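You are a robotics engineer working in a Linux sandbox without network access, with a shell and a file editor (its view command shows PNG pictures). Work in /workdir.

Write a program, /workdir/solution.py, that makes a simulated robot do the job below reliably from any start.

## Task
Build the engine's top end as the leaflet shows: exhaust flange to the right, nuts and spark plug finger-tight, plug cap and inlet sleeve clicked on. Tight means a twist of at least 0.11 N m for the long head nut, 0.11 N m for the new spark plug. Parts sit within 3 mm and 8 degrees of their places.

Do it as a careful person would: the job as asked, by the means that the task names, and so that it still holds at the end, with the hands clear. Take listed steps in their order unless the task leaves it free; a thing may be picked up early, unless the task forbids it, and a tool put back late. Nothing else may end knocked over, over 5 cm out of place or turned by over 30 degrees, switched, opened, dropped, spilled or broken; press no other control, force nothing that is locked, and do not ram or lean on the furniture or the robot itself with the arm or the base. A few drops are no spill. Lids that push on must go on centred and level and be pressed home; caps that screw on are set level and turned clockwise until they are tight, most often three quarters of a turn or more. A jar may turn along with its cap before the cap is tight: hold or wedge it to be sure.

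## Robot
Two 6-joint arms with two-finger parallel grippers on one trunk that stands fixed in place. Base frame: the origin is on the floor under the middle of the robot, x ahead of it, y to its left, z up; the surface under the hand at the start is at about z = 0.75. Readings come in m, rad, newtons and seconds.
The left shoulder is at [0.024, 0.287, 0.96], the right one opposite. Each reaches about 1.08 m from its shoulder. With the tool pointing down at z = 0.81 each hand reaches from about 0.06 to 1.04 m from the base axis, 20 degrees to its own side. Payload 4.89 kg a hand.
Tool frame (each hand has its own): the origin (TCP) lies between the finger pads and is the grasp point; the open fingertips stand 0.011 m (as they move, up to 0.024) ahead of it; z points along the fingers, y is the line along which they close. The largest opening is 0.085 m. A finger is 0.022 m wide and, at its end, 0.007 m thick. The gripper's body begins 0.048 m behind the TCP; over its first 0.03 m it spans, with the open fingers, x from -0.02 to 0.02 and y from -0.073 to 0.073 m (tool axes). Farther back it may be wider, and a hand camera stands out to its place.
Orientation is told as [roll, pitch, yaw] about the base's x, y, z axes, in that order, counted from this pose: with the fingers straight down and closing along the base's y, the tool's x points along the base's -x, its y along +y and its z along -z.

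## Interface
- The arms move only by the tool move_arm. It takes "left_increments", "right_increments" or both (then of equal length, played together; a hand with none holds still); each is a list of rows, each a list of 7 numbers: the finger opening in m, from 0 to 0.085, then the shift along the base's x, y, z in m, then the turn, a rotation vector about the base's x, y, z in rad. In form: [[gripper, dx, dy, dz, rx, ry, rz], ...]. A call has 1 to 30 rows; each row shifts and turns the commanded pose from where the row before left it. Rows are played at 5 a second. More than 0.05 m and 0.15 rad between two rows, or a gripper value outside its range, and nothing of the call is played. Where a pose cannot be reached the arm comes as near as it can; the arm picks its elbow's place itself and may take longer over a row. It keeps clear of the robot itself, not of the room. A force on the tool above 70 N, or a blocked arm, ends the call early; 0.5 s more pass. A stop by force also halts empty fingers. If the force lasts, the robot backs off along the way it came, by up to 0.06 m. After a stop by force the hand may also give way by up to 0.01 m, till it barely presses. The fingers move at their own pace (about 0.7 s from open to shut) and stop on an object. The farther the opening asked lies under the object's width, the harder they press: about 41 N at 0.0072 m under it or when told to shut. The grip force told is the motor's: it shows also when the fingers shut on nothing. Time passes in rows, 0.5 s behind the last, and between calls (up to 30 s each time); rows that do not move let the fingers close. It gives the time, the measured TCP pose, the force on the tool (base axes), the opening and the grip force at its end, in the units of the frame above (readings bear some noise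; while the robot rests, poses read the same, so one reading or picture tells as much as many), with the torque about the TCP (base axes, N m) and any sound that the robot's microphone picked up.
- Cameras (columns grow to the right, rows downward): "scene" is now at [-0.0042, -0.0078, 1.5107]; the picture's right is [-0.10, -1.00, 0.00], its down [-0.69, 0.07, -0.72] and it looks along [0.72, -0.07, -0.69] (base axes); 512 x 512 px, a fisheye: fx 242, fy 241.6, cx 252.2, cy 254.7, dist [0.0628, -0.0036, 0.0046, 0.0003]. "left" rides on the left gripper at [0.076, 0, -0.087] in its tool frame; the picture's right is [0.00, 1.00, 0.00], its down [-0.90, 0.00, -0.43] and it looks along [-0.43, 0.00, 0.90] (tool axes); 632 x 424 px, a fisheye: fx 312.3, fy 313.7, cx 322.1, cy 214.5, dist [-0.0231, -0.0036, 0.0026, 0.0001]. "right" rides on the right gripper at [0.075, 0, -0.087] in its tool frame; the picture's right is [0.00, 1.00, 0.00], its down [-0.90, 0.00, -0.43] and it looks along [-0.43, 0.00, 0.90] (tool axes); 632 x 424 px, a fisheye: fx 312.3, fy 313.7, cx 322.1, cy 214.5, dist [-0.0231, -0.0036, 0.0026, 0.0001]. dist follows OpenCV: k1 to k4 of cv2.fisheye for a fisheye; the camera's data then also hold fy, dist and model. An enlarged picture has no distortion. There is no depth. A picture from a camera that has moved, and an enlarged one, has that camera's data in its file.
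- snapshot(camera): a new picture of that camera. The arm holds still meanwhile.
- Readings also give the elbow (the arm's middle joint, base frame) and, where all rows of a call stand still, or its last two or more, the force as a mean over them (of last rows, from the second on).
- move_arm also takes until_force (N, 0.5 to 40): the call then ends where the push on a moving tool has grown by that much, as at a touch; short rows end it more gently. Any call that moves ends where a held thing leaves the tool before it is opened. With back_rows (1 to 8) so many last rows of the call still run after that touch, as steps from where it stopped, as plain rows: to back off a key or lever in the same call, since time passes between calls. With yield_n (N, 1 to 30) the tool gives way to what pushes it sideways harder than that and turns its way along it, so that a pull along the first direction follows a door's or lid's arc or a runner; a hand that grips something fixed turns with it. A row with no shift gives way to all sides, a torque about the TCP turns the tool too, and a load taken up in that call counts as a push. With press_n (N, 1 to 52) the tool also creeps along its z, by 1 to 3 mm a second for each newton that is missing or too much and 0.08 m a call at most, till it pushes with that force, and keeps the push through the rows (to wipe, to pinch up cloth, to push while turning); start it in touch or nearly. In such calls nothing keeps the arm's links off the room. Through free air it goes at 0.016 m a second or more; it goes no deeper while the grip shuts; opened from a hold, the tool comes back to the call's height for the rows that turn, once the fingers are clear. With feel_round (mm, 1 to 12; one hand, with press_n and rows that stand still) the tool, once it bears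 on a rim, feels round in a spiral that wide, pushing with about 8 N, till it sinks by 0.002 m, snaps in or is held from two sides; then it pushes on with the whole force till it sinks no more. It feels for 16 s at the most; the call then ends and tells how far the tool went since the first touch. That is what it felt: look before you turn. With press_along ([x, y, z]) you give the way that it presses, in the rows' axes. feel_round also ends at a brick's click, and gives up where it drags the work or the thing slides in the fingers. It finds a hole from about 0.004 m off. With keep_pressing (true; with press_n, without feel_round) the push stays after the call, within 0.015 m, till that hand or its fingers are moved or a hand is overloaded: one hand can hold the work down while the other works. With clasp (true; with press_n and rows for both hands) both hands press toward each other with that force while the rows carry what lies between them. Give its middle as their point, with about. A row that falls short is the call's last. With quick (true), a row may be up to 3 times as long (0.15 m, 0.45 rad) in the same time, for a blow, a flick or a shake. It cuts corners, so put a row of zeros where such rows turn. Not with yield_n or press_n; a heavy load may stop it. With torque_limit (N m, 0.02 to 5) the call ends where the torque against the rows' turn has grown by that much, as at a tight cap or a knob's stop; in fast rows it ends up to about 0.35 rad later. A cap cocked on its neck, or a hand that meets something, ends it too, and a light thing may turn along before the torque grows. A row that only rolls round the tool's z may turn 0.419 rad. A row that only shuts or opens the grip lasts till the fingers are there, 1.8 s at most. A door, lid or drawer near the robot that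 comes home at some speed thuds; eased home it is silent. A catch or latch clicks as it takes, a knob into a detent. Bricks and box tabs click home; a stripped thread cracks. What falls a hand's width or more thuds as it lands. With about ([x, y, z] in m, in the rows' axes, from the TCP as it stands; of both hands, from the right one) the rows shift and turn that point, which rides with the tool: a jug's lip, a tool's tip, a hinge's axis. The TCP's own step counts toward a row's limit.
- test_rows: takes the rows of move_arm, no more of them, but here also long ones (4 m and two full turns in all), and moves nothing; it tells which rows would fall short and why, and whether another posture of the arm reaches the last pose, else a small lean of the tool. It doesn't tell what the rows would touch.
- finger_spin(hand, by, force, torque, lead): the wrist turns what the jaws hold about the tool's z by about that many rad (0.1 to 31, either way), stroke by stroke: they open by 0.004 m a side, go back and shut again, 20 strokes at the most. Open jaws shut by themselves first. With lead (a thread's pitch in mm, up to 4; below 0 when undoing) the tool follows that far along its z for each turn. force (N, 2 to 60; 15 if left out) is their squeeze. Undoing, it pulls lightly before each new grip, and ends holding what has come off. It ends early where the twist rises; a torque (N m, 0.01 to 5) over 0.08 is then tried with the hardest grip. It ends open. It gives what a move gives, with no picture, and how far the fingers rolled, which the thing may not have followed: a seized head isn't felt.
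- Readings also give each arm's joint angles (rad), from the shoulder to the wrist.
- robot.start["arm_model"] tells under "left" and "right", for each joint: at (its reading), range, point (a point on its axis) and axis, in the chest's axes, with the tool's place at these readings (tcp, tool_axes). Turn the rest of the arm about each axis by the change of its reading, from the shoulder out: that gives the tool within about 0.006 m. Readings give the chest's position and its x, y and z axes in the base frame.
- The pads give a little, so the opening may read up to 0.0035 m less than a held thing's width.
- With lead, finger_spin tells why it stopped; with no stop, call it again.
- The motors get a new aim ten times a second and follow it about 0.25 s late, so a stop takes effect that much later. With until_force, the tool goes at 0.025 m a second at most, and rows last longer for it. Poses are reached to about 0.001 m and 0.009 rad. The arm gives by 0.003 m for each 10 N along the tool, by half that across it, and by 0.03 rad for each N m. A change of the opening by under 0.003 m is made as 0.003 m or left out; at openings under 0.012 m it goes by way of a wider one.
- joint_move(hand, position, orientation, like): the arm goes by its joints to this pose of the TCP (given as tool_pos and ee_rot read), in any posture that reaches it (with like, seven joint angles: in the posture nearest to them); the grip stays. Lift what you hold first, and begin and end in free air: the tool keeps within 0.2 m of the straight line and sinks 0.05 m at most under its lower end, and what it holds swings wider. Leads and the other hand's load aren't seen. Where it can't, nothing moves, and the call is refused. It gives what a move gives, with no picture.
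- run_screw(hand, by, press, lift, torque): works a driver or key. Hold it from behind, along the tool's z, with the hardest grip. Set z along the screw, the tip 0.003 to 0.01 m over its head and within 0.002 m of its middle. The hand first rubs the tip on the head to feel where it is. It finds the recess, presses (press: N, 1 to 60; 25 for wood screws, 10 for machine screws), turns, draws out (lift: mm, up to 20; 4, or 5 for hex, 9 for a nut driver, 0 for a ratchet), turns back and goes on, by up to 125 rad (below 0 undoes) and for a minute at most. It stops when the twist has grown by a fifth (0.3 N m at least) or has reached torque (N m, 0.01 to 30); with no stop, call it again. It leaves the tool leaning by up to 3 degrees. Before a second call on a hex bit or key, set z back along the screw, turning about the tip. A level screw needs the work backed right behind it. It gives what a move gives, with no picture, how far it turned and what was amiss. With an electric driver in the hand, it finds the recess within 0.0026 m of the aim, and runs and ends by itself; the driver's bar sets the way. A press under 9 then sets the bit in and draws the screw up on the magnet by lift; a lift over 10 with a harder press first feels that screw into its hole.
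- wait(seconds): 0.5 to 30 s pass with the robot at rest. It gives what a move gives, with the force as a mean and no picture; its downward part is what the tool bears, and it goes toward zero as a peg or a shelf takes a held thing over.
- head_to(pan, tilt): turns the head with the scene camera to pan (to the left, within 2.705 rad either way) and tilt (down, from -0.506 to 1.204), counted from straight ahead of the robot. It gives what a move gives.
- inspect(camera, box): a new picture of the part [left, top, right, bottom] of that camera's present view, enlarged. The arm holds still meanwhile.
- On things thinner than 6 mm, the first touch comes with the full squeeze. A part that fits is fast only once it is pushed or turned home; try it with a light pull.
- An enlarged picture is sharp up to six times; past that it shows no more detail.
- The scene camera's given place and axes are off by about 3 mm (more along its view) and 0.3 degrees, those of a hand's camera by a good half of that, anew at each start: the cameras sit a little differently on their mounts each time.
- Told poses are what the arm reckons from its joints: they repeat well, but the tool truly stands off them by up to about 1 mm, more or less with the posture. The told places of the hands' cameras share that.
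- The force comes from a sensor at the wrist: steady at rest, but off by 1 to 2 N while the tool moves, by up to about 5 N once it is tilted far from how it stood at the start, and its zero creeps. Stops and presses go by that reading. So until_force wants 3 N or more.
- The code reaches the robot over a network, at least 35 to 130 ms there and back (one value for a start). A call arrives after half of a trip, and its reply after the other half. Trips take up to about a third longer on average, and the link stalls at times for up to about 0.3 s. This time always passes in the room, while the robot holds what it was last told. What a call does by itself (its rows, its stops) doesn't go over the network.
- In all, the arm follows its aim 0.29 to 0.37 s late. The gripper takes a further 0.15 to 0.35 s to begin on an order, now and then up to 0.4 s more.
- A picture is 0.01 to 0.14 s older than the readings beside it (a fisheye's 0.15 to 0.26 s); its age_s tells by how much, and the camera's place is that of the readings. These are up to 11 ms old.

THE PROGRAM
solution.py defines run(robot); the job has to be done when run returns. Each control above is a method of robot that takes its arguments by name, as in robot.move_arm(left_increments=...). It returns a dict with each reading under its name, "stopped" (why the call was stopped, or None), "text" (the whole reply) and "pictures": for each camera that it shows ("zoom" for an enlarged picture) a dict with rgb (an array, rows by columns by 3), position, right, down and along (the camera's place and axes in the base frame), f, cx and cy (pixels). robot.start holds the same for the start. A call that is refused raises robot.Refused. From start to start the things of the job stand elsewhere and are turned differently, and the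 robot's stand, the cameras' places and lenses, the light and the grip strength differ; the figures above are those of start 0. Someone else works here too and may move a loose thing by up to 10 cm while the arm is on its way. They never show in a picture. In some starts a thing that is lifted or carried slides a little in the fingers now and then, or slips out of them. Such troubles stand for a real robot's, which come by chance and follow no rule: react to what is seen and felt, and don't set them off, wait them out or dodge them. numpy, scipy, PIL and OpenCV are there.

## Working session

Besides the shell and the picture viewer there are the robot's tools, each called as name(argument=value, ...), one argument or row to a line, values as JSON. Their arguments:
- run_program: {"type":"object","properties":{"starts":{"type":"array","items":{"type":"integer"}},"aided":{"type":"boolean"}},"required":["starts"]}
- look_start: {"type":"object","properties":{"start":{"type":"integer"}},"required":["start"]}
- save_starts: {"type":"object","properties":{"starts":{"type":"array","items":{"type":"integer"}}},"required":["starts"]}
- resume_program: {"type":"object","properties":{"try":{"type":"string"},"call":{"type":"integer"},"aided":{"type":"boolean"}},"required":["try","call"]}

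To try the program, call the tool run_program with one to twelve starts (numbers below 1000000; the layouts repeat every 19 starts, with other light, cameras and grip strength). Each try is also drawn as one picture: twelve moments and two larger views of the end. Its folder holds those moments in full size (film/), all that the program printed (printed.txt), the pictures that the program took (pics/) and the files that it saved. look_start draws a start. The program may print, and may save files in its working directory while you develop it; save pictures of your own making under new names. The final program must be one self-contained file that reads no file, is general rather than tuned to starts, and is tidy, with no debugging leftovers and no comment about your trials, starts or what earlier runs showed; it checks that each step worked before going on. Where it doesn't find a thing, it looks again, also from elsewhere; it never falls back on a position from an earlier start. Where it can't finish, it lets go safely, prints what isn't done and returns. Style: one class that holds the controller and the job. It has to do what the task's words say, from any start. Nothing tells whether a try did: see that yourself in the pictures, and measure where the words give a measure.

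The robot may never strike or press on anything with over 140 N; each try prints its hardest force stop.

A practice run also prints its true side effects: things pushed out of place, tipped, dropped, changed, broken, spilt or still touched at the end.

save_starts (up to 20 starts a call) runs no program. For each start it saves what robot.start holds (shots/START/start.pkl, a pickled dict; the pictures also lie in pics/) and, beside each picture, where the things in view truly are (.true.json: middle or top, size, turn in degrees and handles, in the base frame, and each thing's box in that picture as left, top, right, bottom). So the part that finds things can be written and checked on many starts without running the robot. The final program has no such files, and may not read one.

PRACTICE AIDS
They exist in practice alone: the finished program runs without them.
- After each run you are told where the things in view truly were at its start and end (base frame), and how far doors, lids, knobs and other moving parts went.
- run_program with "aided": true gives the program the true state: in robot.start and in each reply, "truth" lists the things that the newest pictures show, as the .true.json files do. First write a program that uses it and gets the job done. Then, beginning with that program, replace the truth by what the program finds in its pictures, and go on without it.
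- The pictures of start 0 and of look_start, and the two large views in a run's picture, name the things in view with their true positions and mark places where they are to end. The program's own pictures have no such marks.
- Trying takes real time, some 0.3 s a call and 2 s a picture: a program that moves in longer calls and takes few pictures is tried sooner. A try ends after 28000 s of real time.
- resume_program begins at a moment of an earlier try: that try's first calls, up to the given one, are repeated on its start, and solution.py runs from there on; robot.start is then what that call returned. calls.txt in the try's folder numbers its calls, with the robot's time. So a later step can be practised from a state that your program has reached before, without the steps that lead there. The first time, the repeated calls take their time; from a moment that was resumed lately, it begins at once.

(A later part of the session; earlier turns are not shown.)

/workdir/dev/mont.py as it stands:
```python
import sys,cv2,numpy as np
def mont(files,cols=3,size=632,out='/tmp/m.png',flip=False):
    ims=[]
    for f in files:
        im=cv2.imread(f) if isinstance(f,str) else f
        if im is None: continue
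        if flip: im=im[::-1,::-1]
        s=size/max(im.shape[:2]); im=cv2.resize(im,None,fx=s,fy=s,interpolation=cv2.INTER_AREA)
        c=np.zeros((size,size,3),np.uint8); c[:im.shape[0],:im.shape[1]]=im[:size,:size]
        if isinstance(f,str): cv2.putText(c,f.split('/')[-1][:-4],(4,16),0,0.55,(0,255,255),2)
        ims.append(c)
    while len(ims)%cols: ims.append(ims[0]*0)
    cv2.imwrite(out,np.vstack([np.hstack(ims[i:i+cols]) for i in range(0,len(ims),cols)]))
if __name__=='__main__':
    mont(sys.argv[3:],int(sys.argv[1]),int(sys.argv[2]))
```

run_program(
  starts=[4,7,9,13],
)

```text
start 4: the program ran to its end; ended at 284 s after 100 calls; force stops 0; side effects: none; picture: runs/026_start4/film.png
truly, at the start (base frame, m): green foot gasket middle [0.805, 0.215, 0.763], turned -90.0 degrees; cylinder barrel middle [0.697, 0.062, 0.785], turned -75.0 degrees; copper head gasket middle [0.683, 0.214, 0.763], turned -89.0 degrees; cylinder head middle [0.84, 0.075, 0.765], turned 1.0 degrees; hollow dowel middle [0.773, -0.449, 0.758], turned -127.0 degrees; hollow dowel middle [0.841, -0.271, 0.758], turned 63.0 degrees; head washer middle [0.743, -0.268, 0.763], turned -90.0 degrees; head washer middle [0.651, -0.268, 0.763], turned -90.0 degrees; head washer middle [0.693, -0.268, 0.763], turned -92.0 degrees; head washer middle [0.789, -0.268, 0.763], turned -90.0 degrees; long head nut middle [0.66, -0.374, 0.756], turned -165.0 degrees; long head nut middle [0.722, -0.333, 0.762], turned -82.0 degrees; long head nut middle [0.842, -0.315, 0.756], turned -44.0 degrees; long head nut middle [0.79, -0.363, 0.756], turned -98.0 degrees; new spark plug middle [0.711, -0.436, 0.76], turned -88.0 degrees; red plug cap middle [0.885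, -0.395, 0.76], turned -5.0 degrees
truly, at the end (base frame, m): green foot gasket middle [0.805, 0.215, 0.763], turned -90.0 degrees; cylinder barrel middle [0.697, 0.062, 0.785], turned -75.0 degrees; copper head gasket middle [0.683, 0.214, 0.763], turned -89.0 degrees; cylinder head middle [0.84, 0.075, 0.765], turned 1.0 degrees; hollow dowel middle [0.743, -0.088, 0.806], turned 8.0 degrees; hollow dowel middle [0.807, -0.152, 0.806], turned 63.0 degrees; head washer middle [0.743, -0.268, 0.763], turned -90.0 degrees; head washer middle [0.651, -0.268, 0.763], turned -90.0 degrees; head washer middle [0.693, -0.268, 0.763], turned -92.0 degrees; head washer middle [0.789, -0.268, 0.763], turned -90.0 degrees; long head nut middle [0.66, -0.374, 0.756], turned -165.0 degrees; long head nut middle [0.722, -0.333, 0.762], turned -82.0 degrees; long head nut middle [0.842, -0.315, 0.756], turned -44.0 degrees; long head nut middle [0.79, -0.363, 0.756], turned -98.0 degrees; new spark plug middle [0.712, -0.436, 0.76], turned -88.0 degrees; red plug cap middle [0.885, -0.395, 0.76], turned -5.0 degrees
3  0.1 -2.6] t [-0.1 -0.2 -0. ]
    fit 035_dowel_fit_in_seat q 0.34 d [ 0.   0.  -0.3] t [-0.  0.  0.]
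  SEAT hollow dowel (array([ 0.1, -0.2,  0.1]), np.float64(0.1))
STATE n1 call 68 clock 184.4
===== 1 hollow dowel
    stock 040 at [  66. -151.] + nut[-45, -204]1.1 - nut[56, -206]1.7
    fit 041_dowel_measure q 0.87 d [-0.1 -0.1 -0. ] t [ 0.  0. -0.]
  pick hollow dowel right at [  65.6 -151.2    8. ] lean 26 w 12/20 cost 0.8 -> seat
    fit 042_dowel_measure q 0.87 d [ 0.2  0.  -0.1] t [0. 0. 0.]
 198.5 #75 r until_force=6: tcp [  71.  -160.7   28.5] F [-1.1  0.5 -0.3] gap 20.4/0.0 
 201.7 #77 r jaws -0.5: tcp [  71.  -160.7   28.6] F [-1.   0.6 -0.1] gap 11.7/42.1 
    fit 043_dowel_check_grip q 0.85 d [-0.6 -0.1 -0.5] t [-0.   0.4 -0. ]
    fit 044_engine_engine_in q 0.89 d [-0.1 -0.   0. ] t [-0. -0. -0.]
    fit 045_dowel_check_grip q 0.83 d [-0.1 -0.1 -0.1] t [-0.   0.1 -0. ]
 214.1 #86 r settled [ 0.3  0.3 -0.5]: tcp [ 37.6 -40.7 183.6] part [ 32.6 -32.  155.1] F [-0.5  0.7  0. ] gap 11.7/43.2 
 216.6 #87 r until_force=5: tcp [ 37.8 -41.3 163.6] part [ 32.8 -32.6 135.1] F [-1.   0.  -0.6] gap 11.7/42.9 stopped in row 9 (right hand): FORCE
 229.4 #88 r press_n=8 feel_round=3: tcp [ 37.8 -41.5  83.9] part [ 32.8 -32.8  55.4] F [-0.5  0.2 -0.2] gap 11.7/42.9 
 231.8 #89 r until_force=5: tcp [ 37.6 -41.5  76.7] part [ 32.6 -32.8  48.2] F [-0.6  0.4  0.1] gap 11.7/42.7 stopped in row 7 (right hand): FORCE
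    fit 046_dowel_check_grip q 0.49 d [-0.  -0.1 -0. ] t [-0.  0. -0.]
    fit 047_dowel_check_grip q 0.50 d [-0.1 -0.1  0.1] t [-0.   0.1 -0. ]
    fit 048_dowel_check_grip q 0.48 d [-0.5 -0.2  0.6] t [-0.   0.4 -0. ]
 233.8 #91 r jaws 16.7: tcp [ 37.6 -41.4  76.7] part [ 32.5 -32.8  48.2] F [-0.8  0.4 -0.6] gap 16.5/0.1 
    fit 049_engine_engine_in q 0.76 d [0.4 0.6 0. ] t [-0.  0.  0.]
    fit 050_dowel_fit_in_seat q 0.81 d [-0.2  0.3  0.2] t [-0.2 -0.1 -0. ]
  SEAT hollow dowel (array([-0.2,  0.2,  0.2]), np.float64(0.2))
STATE n2 call 95 clock 246.8
===== 2 green foot gasket
    stock 051 at [ 32. 336.] + gasket[33, 334]2.6 -
    fit 052_gasket_measure q 0.22 d [ 0.2 -0.8  0. ] t [-0.  -0.   0.1]
    fit 053_gasket_measure q 0.90 d [-3.3  0.4  8. ] t [-0.1 -0.2  0. ]
Stopped: no green foot gasket can be taken.
Not done: green foot gasket, cylinder barrel, copper head gasket, cylinder head, head washer, head washer, head washer, head washer, long head nut, long head nut, long head nut, long head nut, new spark plug, red plug cap, inlet sleeve.

start 7: the program ran to its end; ended at 276 s after 99 calls; force stops 0; side effects: none; picture: runs/026_start7/film.png
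truly, at the start (base frame, m): green foot gasket middle [0.855, 0.215, 0.763], turned -90.0 degrees; cylinder barrel middle [0.739, 0.031, 0.785], turned -81.0 degrees; copper head gasket middle [0.732, 0.215, 0.763], turned -90.0 degrees; cylinder head middle [0.89, 0.055, 0.765], turned 27.0 degrees; hollow dowel middle [0.667, -0.318, 0.758], turned -25.0 degrees; head washer middle [0.793, -0.268, 0.763], turned -90.0 degrees; head washer middle [0.701, -0.268, 0.763], turned -90.0 degrees; head washer middle [0.747, -0.268, 0.763], turned -90.0 degrees; long head nut middle [0.726, -0.359, 0.756], turned 1.0 degrees; long head nut middle [0.773, -0.315, 0.756], turned -67.0 degrees; long head nut middle [0.923, -0.327, 0.756], turned 163.0 degrees; long head nut middle [0.88, -0.364, 0.756], turned -130.0 degrees; new spark plug middle [0.741, -0.451, 0.759], turned -169.0 degrees; red plug cap middle [0.939, -0.383, 0.76], turned -57.0 degrees; inlet sleeve middle [0.8, -0.485, 0.766], turned 168.0 degrees
truly, at the end (base frame, m): green foot gasket middle [0.855, 0.215, 0.763], turned -90.0 degrees; cylinder barrel middle [0.739, 0.031, 0.785], turned -81.0 degrees; copper head gasket middle [0.732, 0.215, 0.763], turned -90.0 degrees; cylinder head middle [0.89, 0.055, 0.765], turned 27.0 degrees; hollow dowel middle [0.858, -0.153, 0.806], turned 166.0 degrees; hollow dowel middle [0.792, -0.088, 0.806], turned 111.0 degrees; head washer middle [0.793, -0.268, 0.763], turned -90.0 degrees; head washer middle [0.701, -0.268, 0.763], turned -90.0 degrees; head washer middle [0.747, -0.268, 0.763], turned -90.0 degrees; head washer middle [0.839, -0.268, 0.763], turned -90.0 degrees; long head nut middle [0.726, -0.359, 0.756], turned 1.0 degrees; long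 head nut middle [0.773, -0.315, 0.756], turned -67.0 degrees; long head nut middle [0.923, -0.327, 0.756], turned 163.0 degrees; long head nut middle [0.88, -0.364, 0.756], turned -130.0 degrees; new spark plug middle [0.741, -0.451, 0.759], turned -169.0 degrees; red plug cap middle [0.939, -0.383, 0.76], turned -57.0 degrees
sure q 0.92 d [ 0.   0.2 -0.1] t [ 0. -0.  0.]
 190.4 #74 r until_force=6: tcp [ 127.2 -127.7   29.3] F [ 0.7 -0.1  0.9] gap 20.4/0.1 
 193.3 #76 r jaws -0.5: tcp [ 127.2 -127.7   29.4] F [ 0.7 -0.2  1.2] gap 11.6/36.1 
    fit 025_dowel_check_grip q 0.84 d [-0.9  0.4 -0.6] t [0.  0.5 0. ]
    fit 026_engine_engine_in q 0.82 d [ 0.6  0.7 -0. ] t [ 0.  0. -0.]
    fit 027_dowel_check_grip q 0.89 d [-0.   0.1 -0. ] t [ 0. -0.  0.]
 205.8 #85 r settled [0.1 0.4 0.3]: tcp [ 35.8 -41.2 185.2] part [ 32.9 -31.5 155.8] F [-0.2 -1.5 -0.1] gap 11.6/36.1 
 207.7 #86 r until_force=5: tcp [ 35.2 -42.2 172.5] part [ 32.3 -32.5 143.1] F [-1.  -1.6 -0.5] gap 11.6/35.8 stopped in row 6 (right hand): FORCE
 217.7 #87 r press_n=8 feel_round=3: tcp [ 35.2 -42.4  92.7] part [ 32.2 -32.6  63.3] F [ 0.  -1.8 -0.1] gap 11.6/35.7 the right tool went since the first touch: [-0.0001, -0.0002, -0.0718]
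 219.8 #88 r until_force=5: tcp [ 35.  -42.3  76.5] part [ 32.  -32.5  47.1] F [-1.5 -1.8  4.3] gap 11.6/35.6 
    fit 028_dowel_check_grip q 0.53 d [-0.1 -0.  -0.1] t [-0.   0.1 -0. ]
    fit 029_dowel_check_grip q 0.52 d [-0.2 -0.  -0.1] t [-0.   0.1 -0. ]
    fit 030_dowel_check_grip q 0.50 d [-0.3 -0.   0.1] t [-0. -0. -0.]
 222.5 #90 r jaws 16.6: tcp [ 35.1 -42.4  76.6] part [ 32.1 -32.7  47.3] F [-0.4 -1.6  0.3] gap 16.4/0.2 
    fit 031_engine_engine_in q 0.77 d [ 0.2 -0.9  0. ] t [-0. -0. -0.]
    fit 032_dowel_fit_in_seat q 0.58 d [-0. -0. -0.] t [ 0. -0.  0.]
    fit 033_dowel_fit_in_seat q 0.64 d [ 0.3 -0.3 -2.8] t [0.2 0.2 0. ]
    fit 043_dowel_fit_in_seat q 0.39 d [ 0.1  0.1 -0. ] t [-0.  0.  0.]
    fit 044_dowel_fit_in_seat q 0.50 d [-0.2  0.1  2.3] t [-0.1 -0.1  0. ]
    fit 045_dowel_fit_in_seat q 0.63 d [ 0.1 -0.1 -1.5] t [ 0.1  0.1 -0. ]
    fit 046_dowel_fit_in_seat q 0.52 d [-0.1  0.1  1. ] t [-0. -0. -0.]
    fit 047_dowel_fit_in_seat q 0.34 d [-0.1 -0.1 -0.1] t [ 0.1 -0.1  0. ]
  SEAT hollow dowel (array([ 0.3, -0.3,  1.2]), np.float64(0.3))
STATE n2 call 94 clock 236.1
===== 2 green foot gasket
    stock 051 at [ 30. 336.] + gasket[33, 336]2.6 -
    fit 052_gasket_measure q 0.33 d [-0.9 -1.1 -0. ] t [-0.  0.  0.]
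    fit 053_gasket_measure q 0.89 d [-1.8  0.4  8. ] t [-0.1 -0.5 -0. ]
Stopped: no green foot gasket can be taken.
Not done: green foot gasket, cylinder barrel, copper head gasket, cylinder head, head washer, head washer, head washer, head washer, long head nut, long head nut, long head nut, long head nut, new spark plug, red plug cap, inlet sleeve.

start 9: the program ran to its end; ended at 1954 s after 663 calls; force stops 0; side effects: none; picture: runs/026_start9/film.png
truly, at the start (base frame, m): green foot gasket middle [0.805, 0.365, 0.763], turned -90.0 degrees; cylinder barrel middle [0.666, 0.239, 0.785], turned -88.0 degrees; copper head gasket middle [0.682, 0.365, 0.763], turned -90.0 degrees; cylinder head middle [0.85, 0.226, 0.765], turned 93.0 degrees; hollow dowel middle [0.638, -0.396, 0.758], turned -70.0 degrees; hollow dowel middle [0.916, 0.0, 0.758], turned 20.0 degrees; head washer middle [0.743, -0.118, 0.763], turned -90.0 degrees; head washer middle [0.651, -0.118, 0.763], turned -90.0 degrees; head washer middle [0.697, -0.118, 0.763], turned -90.0 degrees; head washer middle [0.789, -0.118, 0.763], turned -90.0 degrees; long head nut middle [0.754, -0.215, 0.756], turned -175.0 degrees; long head nut middle [0.816, -0.164, 0.756], turned -70.0 degrees; long head nut middle [0.885, -0.09, 0.756], turned -14.0 degrees; long head nut middle [0.718, -0.198, 0.756], turned 7.0 degrees; new spark plug middle [0.625, -0.283, 0.76], turned 108.0 degrees; red plug cap middle [0.821, -0.294, 0.76], turned 55.0 degrees
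truly, at the end (base frame, m): green foot gasket middle [0.776, 0.03, 0.799], turned 180.0 degrees; cylinder barrel middle [0.775, 0.037, 0.834], turned 90.0 degrees; copper head gasket middle [0.775, 0.03, 0.87], turned -180.0 degrees; cylinder head middle [0.775, 0.03, 0.886], turned 90.0 degrees; hollow dowel middle [0.743, 0.062, 0.806], turned 79.0 degrees; hollow dowel middle [0.808, -0.003, 0.806], turned 38.0 degrees; head washer middle [0.742, 0.063, 0.888], turned -135.0 degrees; head washer middle [0.808, 0.063, 0.888], turned -47.0 degrees; head washer middle [0.743, -0.003, 0.888], turned -45.0 degrees; long head nut middle [0.742, -0.003, 0.901], turned 76.0 degrees; long head nut middle [0.742, 0.062, 0.901], turned -113.0 degrees; long head nut middle [0.808, 0.062, 0.901], turned -106.0 degrees; long head nut middle [0.808, -0.003, 0.901], turned 68.0 degrees; new spark plug middle [0.775, 0.03, 0.912], turned -150.0 degrees; red plug cap middle [0.775, 0.03, 0.942], turned -45.0 degrees; inlet sleeve middle [0.693, 0.03, 0.81], turned -119.0 degrees
-0.2] gap 38.1/0.0 
    stock 246 at [ -36. -377.] + -
    fit 247_sleeve_measure q 0.89 d [-1.   0.3  0.2] t [-0. -0.  0.]
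    fit 248_sleeve_measure q 0.63 d [ 0.6 -0.1  0. ] t [ 0. -0.  0.]
  pick inlet sleeve right at [ -36.6 -377.7   16.2] lean 14 w 35/44 cost 0.7 -> seat
    fit 249_sleeve_measure q 0.78 d [-0.7 -0.2 -0.1] t [ 0. -0. -0.]
1894.2 #636 r until_force=6: tcp [ -43.3 -377.7   38.6] F [-0.2  0.7  0.3] gap 43.5/0.1 
1896.9 #638 r jaws 29.0: tcp [ -43.3 -377.7   39. ] F [0.4 0.5 2.1] gap 30.3/3.9 
    fit 250_sleeve_check_grip q 0.35 d [-0.6 -0.4  0.1] t [ 0.  -0.4 -0. ]
    fit 251_sleeve_check_grip q 0.44 d [-0.8 -1.1  0.4] t [ 0.1 -1.3 -0.1]
    fit 252_sleeve_check_grip q 0.47 d [-0.2 -1.3 -0.4] t [ 0.3 -1.2 -0.6]
    fit 253_engine_engine_in q 0.81 d [-0.2 -0.  -0. ] t [0. 0. 0.]
    fit 254_sleeve_check_grip q 0.74 d [ 0.   1.8 -0.2] t [ 0.   0.7 -0. ]
1907.9 #645 r settled [0.2 0.1 0.4]: tcp [-88.2  -1.9  95.3] part [-81.9   0.3  56.3] F [ 0.4  0.4 -0.1] gap 34.7/19.8 
1909.7 #646 r until_force=5: tcp [-88.3  -2.1  91. ] part [-82.    0.1  52. ] F [0.2 0.2 0.6] gap 34.7/20.0 stopped in row 6 (right hand): FORCE
1918.6 #647 r press_n=8 feel_round=3: tcp [-89.2  -1.7  83.7] part [-82.    0.6  44.9] F [-0.7 -0.3  1.9] gap 34.7/19.6 the right tool went since the first touch: [-0.0007, 0.0003, -0.0002] | stopped in row 3 (right hand): it sank and bears again, or is held from two sides
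    fit 255_sleeve_check_grip q 0.73 d [ 0.1 -0.3 -0.3] t [-0.   1.1  0. ]
1920.6 #649 r jaws 39.7: tcp [-88.2  -1.3  83.3] part [-81.5   0.6  44.7] F [0.3 0.  0.2] gap 39.4/0.0 
    fit 256_engine_engine_in q 0.64 d [-0.8 -0.2 -0. ] t [-0.  0. -0.]
    fit 257_sleeve_fit_in_seat q 0.63 d [1.4 0.4 1.1] t [ 0.  -0.2  0. ]
    fit 258_sleeve_fit_in_seat q 0.77 d [-0.   0.4  1.3] t [ 0.  -0.8 -0. ]
  SEAT inlet sleeve (array([0.2, 0.4, 5.3]), np.float64(0.8))
1935.7 #655 l until_force=4: tcp [-81.2   0.8 100.3] F [-0.2  0.   0.3] gap 22.8/0.2 stopped in row 9 (left hand): FORCE
1937.4 #656 l press_n=15: tcp [-81.1   0.5 100. ] F [-1.9 -0.1 13.5] gap 22.8/0.5 
1939.0 #657 l press_n=28: tcp [-81.4   0.2  98.9] F [-5.8  1.3 29.3] gap 23.5/2.8 heard: snap
1940.3 #658 l press_n=1: tcp [-81.3   0.4  99.1] F [-0.1 -0.3  2.4] gap 22.8/0.1 
    fit 259_engine_engine_in q 0.76 d [-0.9  0.3  0.1] t [-0.  0. -0.]
    fit 260_sleeve_fit_in_seat q 0.65 d [ 0.8 -0.2  0.7] t [ 0.2 -0.4 -0. ]
  SEAT inlet sleeve (array([ 0.9, -0.2,  0.7]), np.float64(0.5))
The top end is built.

start 13: the program ran to its end; ended at 2036 s after 605 calls; force stops 0; side effects: none; picture: runs/026_start13/film.png
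truly, at the start (base frame, m): green foot gasket middle [0.855, 0.365, 0.763], turned -90.0 degrees; cylinder barrel middle [0.756, 0.227, 0.785], turned -2.0 degrees; copper head gasket middle [0.732, 0.365, 0.763], turned -90.0 degrees; cylinder head middle [0.906, 0.234, 0.765], turned -72.0 degrees; hollow dowel middle [0.957, -0.382, 0.758], turned -119.0 degrees; hollow dowel middle [0.953, -0.16, 0.758], turned -94.0 degrees; head washer middle [0.793, -0.118, 0.763], turned -90.0 degrees; head washer middle [0.701, -0.118, 0.763], turned -90.0 degrees; head washer middle [0.747, -0.118, 0.763], turned -90.0 degrees; head washer middle [0.837, -0.118, 0.763], turned -91.0 degrees; long head nut middle [0.668, -0.235, 0.756], turned 166.0 degrees; long head nut middle [0.74, -0.239, 0.756], turned 152.0 degrees; long head nut middle [0.872, -0.191, 0.756], turned -32.0 degrees; long head nut middle [0.701, -0.183, 0.762], turned -59.0 degrees; new spark plug middle [0.8, -0.316, 0.76], turned 117.0 degrees; red plug cap middle [0.812, -0.24, 0.76], turned -111.0 degrees
truly, at the end (base frame, m): green foot gasket middle [0.825, 0.029, 0.799], turned 179.0 degrees; cylinder barrel middle [0.825, 0.023, 0.834], turned -91.0 degrees; copper head gasket middle [0.825, 0.03, 0.87], turned 180.0 degrees; cylinder head middle [0.825, 0.03, 0.886], turned -90.0 degrees; hollow dowel middle [0.857, -0.003, 0.806], turned 10.0 degrees; hollow dowel middle [0.793, 0.063, 0.806], turned 168.0 degrees; head washer middle [0.793, -0.003, 0.888], turned -45.0 degrees; head washer middle [0.858, 0.063, 0.888], turned -45.0 degrees; head washer middle [0.792, 0.063, 0.888], turned -133.0 degrees; head washer middle [0.858, -0.003, 0.888], turned -137.0 degrees; long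 head nut middle [0.858, -0.003, 0.901], turned -51.0 degrees; long head nut middle [0.792, 0.062, 0.901], turned -113.0 degrees; long head nut middle [0.792, -0.003, 0.901], turned -101.0 degrees; long head nut middle [0.858, 0.062, 0.901], turned -104.0 degrees; new spark plug middle [0.825, 0.03, 0.912], turned -93.0 degrees; red plug cap middle [0.825, 0.03, 0.942], turned -19.0 degrees
8 -0.1 -0. ] t [-0. -0.  0.]
  pick inlet sleeve right at [  89.  -377.5   16.2] lean 7 w 35/44 cost 0.3 -> seat
    fit 224_sleeve_measure q 0.77 d [-1.  -0.8  0.3] t [ 0. -0. -0.]
1970.7 #576 r until_force=6: tcp [  86.  -377.8   37.2] F [ 0.8 -1.5 -1.2] gap 43.6/0.1 
1973.7 #578 r jaws 29.0: tcp [  86.  -377.8   37.5] F [ 0.6 -1.7 -0.2] gap 30.4/5.4 
    fit 225_sleeve_check_grip q 0.40 d [ 0.2 -0.6  0.4] t [-0.  -0.5  0. ]
    fit 226_sleeve_check_grip q 0.46 d [ 0.5 -1.3  0.2] t [ 0.  -1.2 -0. ]
    fit 227_sleeve_check_grip q 0.45 d [ 0.6 -1.3 -0. ] t [-0.  -1.3  0. ]
    fit 228_engine_engine_in q 0.86 d [-0.3  0.1 -0. ] t [ 0.  0. -0.]
    fit 229_sleeve_check_grip q 0.75 d [1.  1.3 0.3] t [-0.  -0.7  0. ]
1995.7 #587 r settled [-0.1  0.2 -0.2]: tcp [-82.8   0.3  93.6] part [-82.5   0.6  55.7] F [ 0.2 -1.9 -1.4] gap 34.7/25.4 
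1996.9 #588 r until_force=5: tcp [-83.    0.2  92.1] part [-82.7   0.5  54.2] F [ 0.6 -1.6 -0.8] gap 34.7/24.9 stopped in row 3 (right hand): FORCE
1999.4 #589 r press_n=8 feel_round=3: tcp [-83.2  -0.1  85.4] part [-82.7   0.3  47.5] F [-0.1 -1.8  0.7] gap 34.7/25.4 the right tool went since the first touch: [-0.0005, -0.0003, -0.0064] | stopped in row 3 (right hand): it sank and bears again, or is held from two sides
    fit 230_sleeve_check_grip q 0.72 d [ 0.3 -0.1 -0.3] t [-0.   1.1  0. ]
2001.4 #591 r jaws 39.7: tcp [-83.5   0.1  84.4] part [-83.6   0.2  46.7] F [ 0.6 -1.7 -0.7] gap 40.0/0.0 
    fit 231_engine_engine_in q 1.00 d [-0.9  0.4  0.1] t [ 0.  0. -0.]
    fit 232_sleeve_fit_in_seat q 0.64 d [ 1.6 -0.2  1. ] t [-0.  -0.2 -0. ]
    fit 233_sleeve_fit_in_seat q 0.66 d [ 0.4 -0.2  0.7] t [-0.3 -0.6 -0. ]
  SEAT inlet sleeve (array([ 1.7, -0.2,  1. ]), np.float64(0.2))
2016.1 #597 l until_force=4: tcp [-81.7  -0.4 101.4] F [0.6 0.1 1.2] gap 22.9/0.0 stopped in row 7 (left hand): FORCE
2017.8 #598 l press_n=15: tcp [-81.5  -0.6 101.1] F [-1.9  1.2 15.3] gap 23.2/1.3 
2019.5 #599 l press_n=28: tcp [-82.   -0.6 100. ] F [-5.   3.3 27.2] gap 23.6/3.2 heard: snap
2020.8 #600 l press_n=1: tcp [-81.9  -0.3 100.1] F [0.9 0.6 1. ] gap 22.9/0.1 
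    fit 234_engine_engine_in q 1.00 d [-0.9  0.5  0. ] t [ 0. -0. -0.]
    fit 235_sleeve_fit_in_seat q 0.61 d [ 1.1 -0.2  0.5] t [ 0.1 -0.4  0. ]
    fit 236_sleeve_fit_in_seat q 0.63 d [ 0.  -0.2 -0.6] t [-0.2 -0.6  0. ]
    fit 237_sleeve_fit_in_seat q 0.64 d [-0.1 -0.2 -6.2] t [-0.2 -0.7 -0. ]
  SEAT inlet sleeve (array([ 1.2, -0.2,  0.5]), np.float64(0.4))
The top end is built.
```

```bash
cd /workdir && for s in 4 7; do echo "#### $s"; grep -n "stock\|Trying\|pick\|SEAT\|cal " runs/026_start$s/printed.txt | cut -c1-260; done; for s in 9 13; do echo "#### $s"; grep  "stock.*barrel\|Trying\|pick\|=====\|While" runs/026_start$s/printed.txt | cut -c1-200; done
```

```text
#### 4
1:cal left 0.88 [ 0.7743 -0.1194  0.75  ]
2:cal right 0.9 [ 0.7747 -0.1194  0.7511]
3:    stock 001 at [ -79. -460.] + plugL[-64, -318]1.7 sleeve[50, -370]1.8 dowel[-3, -330]1.4 -
4:    stock 002 at [ 101. -460.] + -
5:    stock 003 at [ 100. -260.] + capL[111, -274]2.1 nutL[15, -242]1.6 nutL[68, -195]1.5 washer[-32, -148]1.7 dowel[66, -152]1.5 washer[15, -148]1.3 -
6:    stock 004 at [ -80. -260.] + nut[-52, -214]2.0 nutL[-116, -254]1.7 washer[-81, -148]2.2 nut[0, -242]1.5 nut[47, -207]1.4 washer[-124, -148]1.5 -
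7:    stock 005 at [-80. -60.] + nut[50, -190]1.3 nut[-59, -202]1.2 nut[57, -182]1.1 -
8:    stock 006 at [100. -60.] + - nut[50, -190]1.3 nut[57, -182]1.1
9:    stock 007 at [100. 170.] + head[66, 196]2.1 -
10:    stock 008 at [100. 330.] + gasket[32, 334]2.6 -
11:    stock 009 at [-80. 330.] + gasket[-92, 334]1.8 -
12:    stock 010 at [-80. 170.] + barrel[-78, 190]1.6 -
15:    stock 011 at [  -3. -329.] + nut[56, -206]1.7 - nut[0, -242]1.5 nut[47, -207]1.4
17:  pick hollow dowel right at [  -2.4 -329.3    8. ] lean 26 w 12/20 cost 0.8 -> seat
40:  SEAT hollow dowel (array([ 0.1, -0.2,  0.1]), np.float64(0.1))
43:    stock 040 at [  66. -151.] + nut[-45, -204]1.1 - nut[56, -206]1.7
45:  pick hollow dowel right at [  65.6 -151.2    8. ] lean 26 w 12/20 cost 0.8 -> seat
62:  SEAT hollow dowel (array([-0.2,  0.2,  0.2]), np.float64(0.2))
65:    stock 051 at [ 32. 336.] + gasket[33, 334]2.6 -
#### 7
1:cal left 0.8 [ 0.826  -0.1201  0.7508]
2:cal right 0.82 [ 0.8259 -0.1205  0.7515]
3:    stock 001 at [ -80. -460.] + plugL[-85, -329]1.5 sleeve[-26, -365]1.8 -
4:    stock 002 at [ 100. -460.] + -
5:    stock 003 at [ 100. -260.] + capL[114, -262]2.1 nutL[98, -205]1.7 nutL[56, -244]1.7 washer[-32, -148]1.6 dowel[131, -118]1.5 washer[15, -147]1.5 nut[-42, -195]1.0 -
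6:    stock 004 at [ -80. -260.] + nutL[-52, -195]1.9 nutL[-100, -238]1.7 washer[-78, -148]2.1 washer[-124, -148]1.5 dowel[-157, -198]1.4 - nut[-42, -195]1.0
7:    stock 005 at [-80. -60.] + nut[-62, -186]1.1 -
8:    stock 006 at [100. -60.] + nut[90, -190]1.3 nut[86, -202]1.0 -
9:    stock 007 at [100. 170.] + head[64, 178]1.9 -
10:    stock 008 at [100. 330.] + gasket[30, 336]2.6 -
11:    stock 009 at [-80. 330.] + gasket[-92, 336]2.0 -
12:    stock 010 at [-80. 170.] + barrel[-88, 158]1.7 -
15:    stock 011 at [-157. -198.] + - nut[-62, -186]1.1
17:  pick hollow dowel right at [-156.9 -197.9    7.9] lean 26 w 12/20 cost 0.8 -> seat
34:  SEAT hollow dowel (array([-0. , -0.1,  0. ]), np.float64(0.0))
37:    stock 022 at [ 132. -118.] + nut[105, -191]1.4 nut[70, -233]1.1 nut[61, -226]1.0 - nut[90, -190]1.3 nut[86, -202]1.0
39:  pick hollow dowel right at [ 132.3 -117.8    8. ] lean 26 w 12/20 cost 0.8 -> seat
62:  SEAT hollow dowel (array([ 0.3, -0.3,  1.2]), np.float64(0.3))
65:    stock 051 at [ 30. 336.] + gasket[33, 336]2.6 -
#### 9
    stock 010 at [-80. 170.] + barrel[-108, 216]1.8 -
===== 0 hollow dowel
  pick hollow dowel right at [-137.2 -426.1    8. ] lean 26 w 12/20 cost 0.8 -> seat
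===== 1 hollow dowel
  pick hollow dowel right at [141.7 -28.6   8. ] lean 26 w 12/20 cost 0.9 -> seat
===== 2 green foot gasket
  pick green foot gasket left at [ 31.1 336.7  12.6] lean 0 w 18/27 cost 0.6 -> seat
===== 3 cylinder barrel
  pick cylinder barrel left at [-108.3  217.6   34.4] lean 0 w 26/35 cost 0.5 -> seat
===== 4 copper head gasket
  pick copper head gasket left at [-93.3 336.4  12.2] lean 0 w 18/27 cost 0.6 -> seat
===== 5 cylinder head
  pick cylinder head left at [ 75.7 196.1  15.2] lean 0 w 32/41 cost 0.3 -> seat
===== 6 head washer
  pick head washer right at [-124.1 -147.4   13.2] lean 7 w 19/28 cost 0.8 -> seat
===== 7 head washer
  pick head washer right at [ -31.9 -147.7   13.1] lean 0 w 19/28 cost 0.6 -> seat
===== 8 head washer
  pick head washer right at [ -78.3 -147.5   13.2] lean 0 w 19/28 cost 0.6 -> seat
===== 9 head washer
  pick head washer right at [  13.9 -147.5   13.1] lean 0 w 19/28 cost 0.6 -> seat
===== 10 long head nut
  pick long head nut right at [ 110.1 -119.7    6.5] lean 30 w 15/24 cost 1.2 -> (array([ 109.7, -140.2,    0. ]), '')
  pick long head nut right at [ 110.7 -138.4   12. ] lean 0 w 13/22 cost 0.7 -> seat
===== 11 long head nut
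Trying again: the long head nut is no longer where it was.
  pick long head nut right at [  40.9 -194.1    6.4] lean 30 w 15/24 cost 1.2 -> (array([  49.5, -220.1,    0. ]), '')
Trying again: the long head nut is not as it was seen.
  pick long head nut right at [ -20.2 -244.6    6.4] lean 25 w 15/24 cost 1.5 -> (array([   9.5, -220. ,    0. ]), '')
  pick long head nut right at [  10.1 -219.9   12. ] lean 0 w 13/22 cost 0.9 -> seat
===== 12 long head nut
  pick long head nut right at [ 100.8 -266.4    6.4] lean 30 w 15/24 cost 1.2 -> (array([  49.5, -240.1,    0. ]), '')
  pick long head nut right at [  49.2 -239.1   12. ] lean 0 w 13/22 cost 0.3 -> seat
===== 13 long head nut
  pick long head nut right at [ -57.6 -226.7    6.5] lean 30 w 15/24 cost 1.1 -> (array([ -70.5, -219.8,    0. ]), '')
  pick long head nut right at [ -69.8 -218.7   12. ] lean 0 w 13/22 cost 0.4 -> seat
===== 14 new spark plug
  pick new spark plug right at [-150.4 -312.3   10.5] lean 0 w 66/75 cost 2.1 -> (array([-110.5, -272.8,   10.5]), 'L')
  pick new spark plug right at [-111.4 -238.9   10.4] lean 35 w 12/21 cost 1.1 -> (array([-110.5, -239.8,    0. ]), '')
  pick new spark plug right at [-111.6 -239.5   33. ] lean 0 w 12/21 cost 0.2 -> seat
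===== 15 red plug cap
  pick red plug cap right at [  46.4 -323.6    9.9] lean 30 w 20/29 cost 1.1 -> (array([   9.5, -240. ,    0. ]), '')
  pick red plug cap right at [   9.4 -239.8   22.8] lean 0 w 20/29 cost 0.2 -> seat
===== 16 inlet sleeve
  pick inlet sleeve right at [ -36.4 -377.2   16.2] lean 7 w 35/44 cost 0.3 -> seat
Trying again: the fingers did not close on the inlet sleeve.
  pick inlet sleeve right at [ -36.6 -377.7   16.2] lean 14 w 35/44 cost 0.7 -> seat
#### 13
    stock 009 at [-79. 330.] + barrel[-77, 200]1.7 gasket[-91, 336]2.0 -
===== 0 hollow dowel
  pick hollow dowel right at [ 128.2 -190.3    8. ] lean 26 w 12/20 cost 0.9 -> seat
===== 1 hollow dowel
  pick hollow dowel right at [ 131.7 -413.1    8. ] lean 26 w 12/20 cost 1.0 -> seat
===== 2 green foot gasket
  pick green foot gasket left at [ 30.7 334.5  13.5] lean 0 w 18/27 cost 0.6 -> seat
===== 3 cylinder barrel
  pick cylinder barrel left at [-76.8 198.2  35.4] lean 0 w 26/35 cost 0.5 -> seat
===== 4 copper head gasket
  pick copper head gasket left at [-93.3 334.1  13.5] lean 0 w 18/27 cost 0.6 -> seat
===== 5 cylinder head
  pick cylinder head left at [ 80.5 203.5  15.8] lean 0 w 32/41 cost 0.4 -> seat
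===== 6 head washer
  pick head washer left at [-124.7 -147.7   13.2] lean 0 w 19/28 cost 1.1 -> seat
===== 7 head washer
  pick head washer right at [ -77.9 -147.1   13.1] lean 0 w 19/28 cost 0.8 -> seat
===== 8 head washer
  pick head washer right at [ -32.  -147.2   13.2] lean 0 w 19/28 cost 0.6 -> seat
===== 9 head washer
  pick head washer right at [  11.7 -146.9   13.1] lean 7 w 19/28 cost 1.2 -> seat
===== 10 long head nut
  pick long head nut left at [-122.9 -212.7   12. ] lean 0 w 13/22 cost 0.8 -> seat
===== 11 long head nut
  pick long head nut right at [  45.9 -220.4    6.5] lean 30 w 15/24 cost 1.2 -> (array([  49.3, -220.2,    0. ]), '')
  pick long head nut right at [  50.  -218.2   12. ] lean 0 w 13/22 cost 0.3 -> seat
===== 12 long head nut
  pick long head nut right at [ -85.7 -268.7    6.5] lean 30 w 15/24 cost 1.3 -> (array([ -90.9, -259.7,    0. ]), '')
  pick long head nut right at [ -91.2 -258.6   12. ] lean 0 w 13/22 cost 0.5 -> seat
===== 13 long head nut
  pick long head nut right at [-157.2 -264.1    6.4] lean 30 w 15/24 cost 1.2 -> (array([-110.7, -219.6,    0. ]), '')
  pick long head nut right at [-110.1 -218.    12. ] lean 0 w 13/22 cost 0.8 -> seat
===== 14 new spark plug
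  pick new spark plug right at [ -23.7 -346.5   10.4] lean 24 w 12/21 cost 1.3 -> (array([ -90.9, -259.7,    0. ]), '')
  pick new spark plug right at [ -92.  -260.2   33. ] lean 0 w 12/21 cost 0.6 -> seat
===== 15 red plug cap
  pick red plug cap right at [ -11.4 -270.1    9.9] lean 30 w 20/29 cost 1.2 -> (array([ -50.8, -239.8,    0. ]), '')
  pick red plug cap right at [ -50.2 -239.7   22.8] lean 7 w 20/29 cost 0.4 -> seat
===== 16 inlet sleeve
  pick inlet sleeve right at [  89.  -377.5   16.2] lean 7 w 35/44 cost 0.3 -> seat
```

```bash
cd /workdir && ls runs/026_start9 runs/026_start13 runs/025_start3 | grep -i "barrel.*png\|010_stock.png"; grep -n -A12 "===== 3" runs/026_start9/printed.txt | cut -c1-150; cd dev; python3 - <<'EOF'
import glob,cv2
from mont import mont
fs=glob.glob('/workdir/runs/026_start9/010_stock.png')+sorted(glob.glob('/workdir/runs/026_start9/*barrel*.png'))+sorted(glob.glob('/workdir/runs/026_start13/*barrel_measure.png'))+sorted(glob.glob('/workdir/runs/025_start3/*barrel_measure.png'))
print(fs); mont([cv2.imread(f) for f in fs],5,380)
EOF
```

```text
010_stock.png
021_barrel_measure.png
022_barrel_measure.png
023_barrel_check_grip.png
025_barrel_check_grip.png
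026_barrel_check_grip.png
010_stock.png
043_barrel_measure.png
044_barrel_measure.png
045_barrel_check_grip.png
047_barrel_check_grip.png
048_barrel_check_grip.png
010_stock.png
062_barrel_measure.png
063_barrel_measure.png
064_barrel_check_grip.png
067_barrel_check_grip.png
068_barrel_check_grip.png
83:===== 3 cylinder barrel
84-    stock 061 at [-108.  216.] + -
85-    fit 062_barrel_measure q 0.89 d [-0.6 -0.6 -0.6] t [-0.  -0.  -0.4]
86-  pick cylinder barrel left at [-108.3  217.6   34.4] lean 0 w 26/35 cost 0.5 -> seat
87-    fit 063_barrel_measure q 0.81 d [-0.2 -0.3 -0.4] t [ 0.  -0.   0.1]
88- 323.2 #129 l until_force=6: tcp [-68.9 220.7  83.5] F [ 0.7 -0.8 -0.2] gap 34.3/0.0 
89- 325.9 #131 l jaws 13.7: tcp [-69.2 220.2  83.3] F [-0.6 -2.3  0.1] gap 25.8/36.5 
90-    fit 064_barrel_check_grip q 0.29 d [-0.5 -0.4 -0. ] t [0.4 1.8 0.1]
91-    fit 065_barrel_check_grip q 0.81 d [-2.  -0.6  1. ] t [ 1.4 -0.   2.4]
92-    fit 066_engine_engine_in q 0.69 d [-0.9  0.  -0.1] t [-0. -0.  0.]
93-    fit 067_barrel_check_grip q 0.83 d [0.3 0.1 0.4] t [ 0.  0. -0.]
94- 346.4 #142 l settled [ 0.3  0.2 -0. ]: tcp [-40.6  -0.3 239.4] part [ -0.4   0.8 154.7] F [  0.6  -0.4 -10.1] gap 25.8/36.7 
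95- 355.2 #144 l until_force=5: tcp [-40.4  -1.1 134.1] part [-0.2  0.2 49.4] F [ 0.4 -1.6 -5.8] gap 25.8/37.1 
['/workdir/runs/026_start9/010_stock.png', '/workdir/runs/026_start9/062_barrel_measure.png', '/workdir/runs/026_start9/063_barrel_measure.png', '/workdir/runs/026_start9/064_barrel_check_grip.png', '/workdir/runs/026_start9/067_barrel_check_grip.png', '/workdir/runs/026_start9/068_barrel_check_grip.png', '/workdir/runs/026_start13/043_barrel_measure.png', '/workdir/runs/026_start13/044_barrel_measure.png', '/workdir/runs/025_start3/021_barrel_measure.png', '/workdir/runs/025_start3/022_barrel_measure.png']
```

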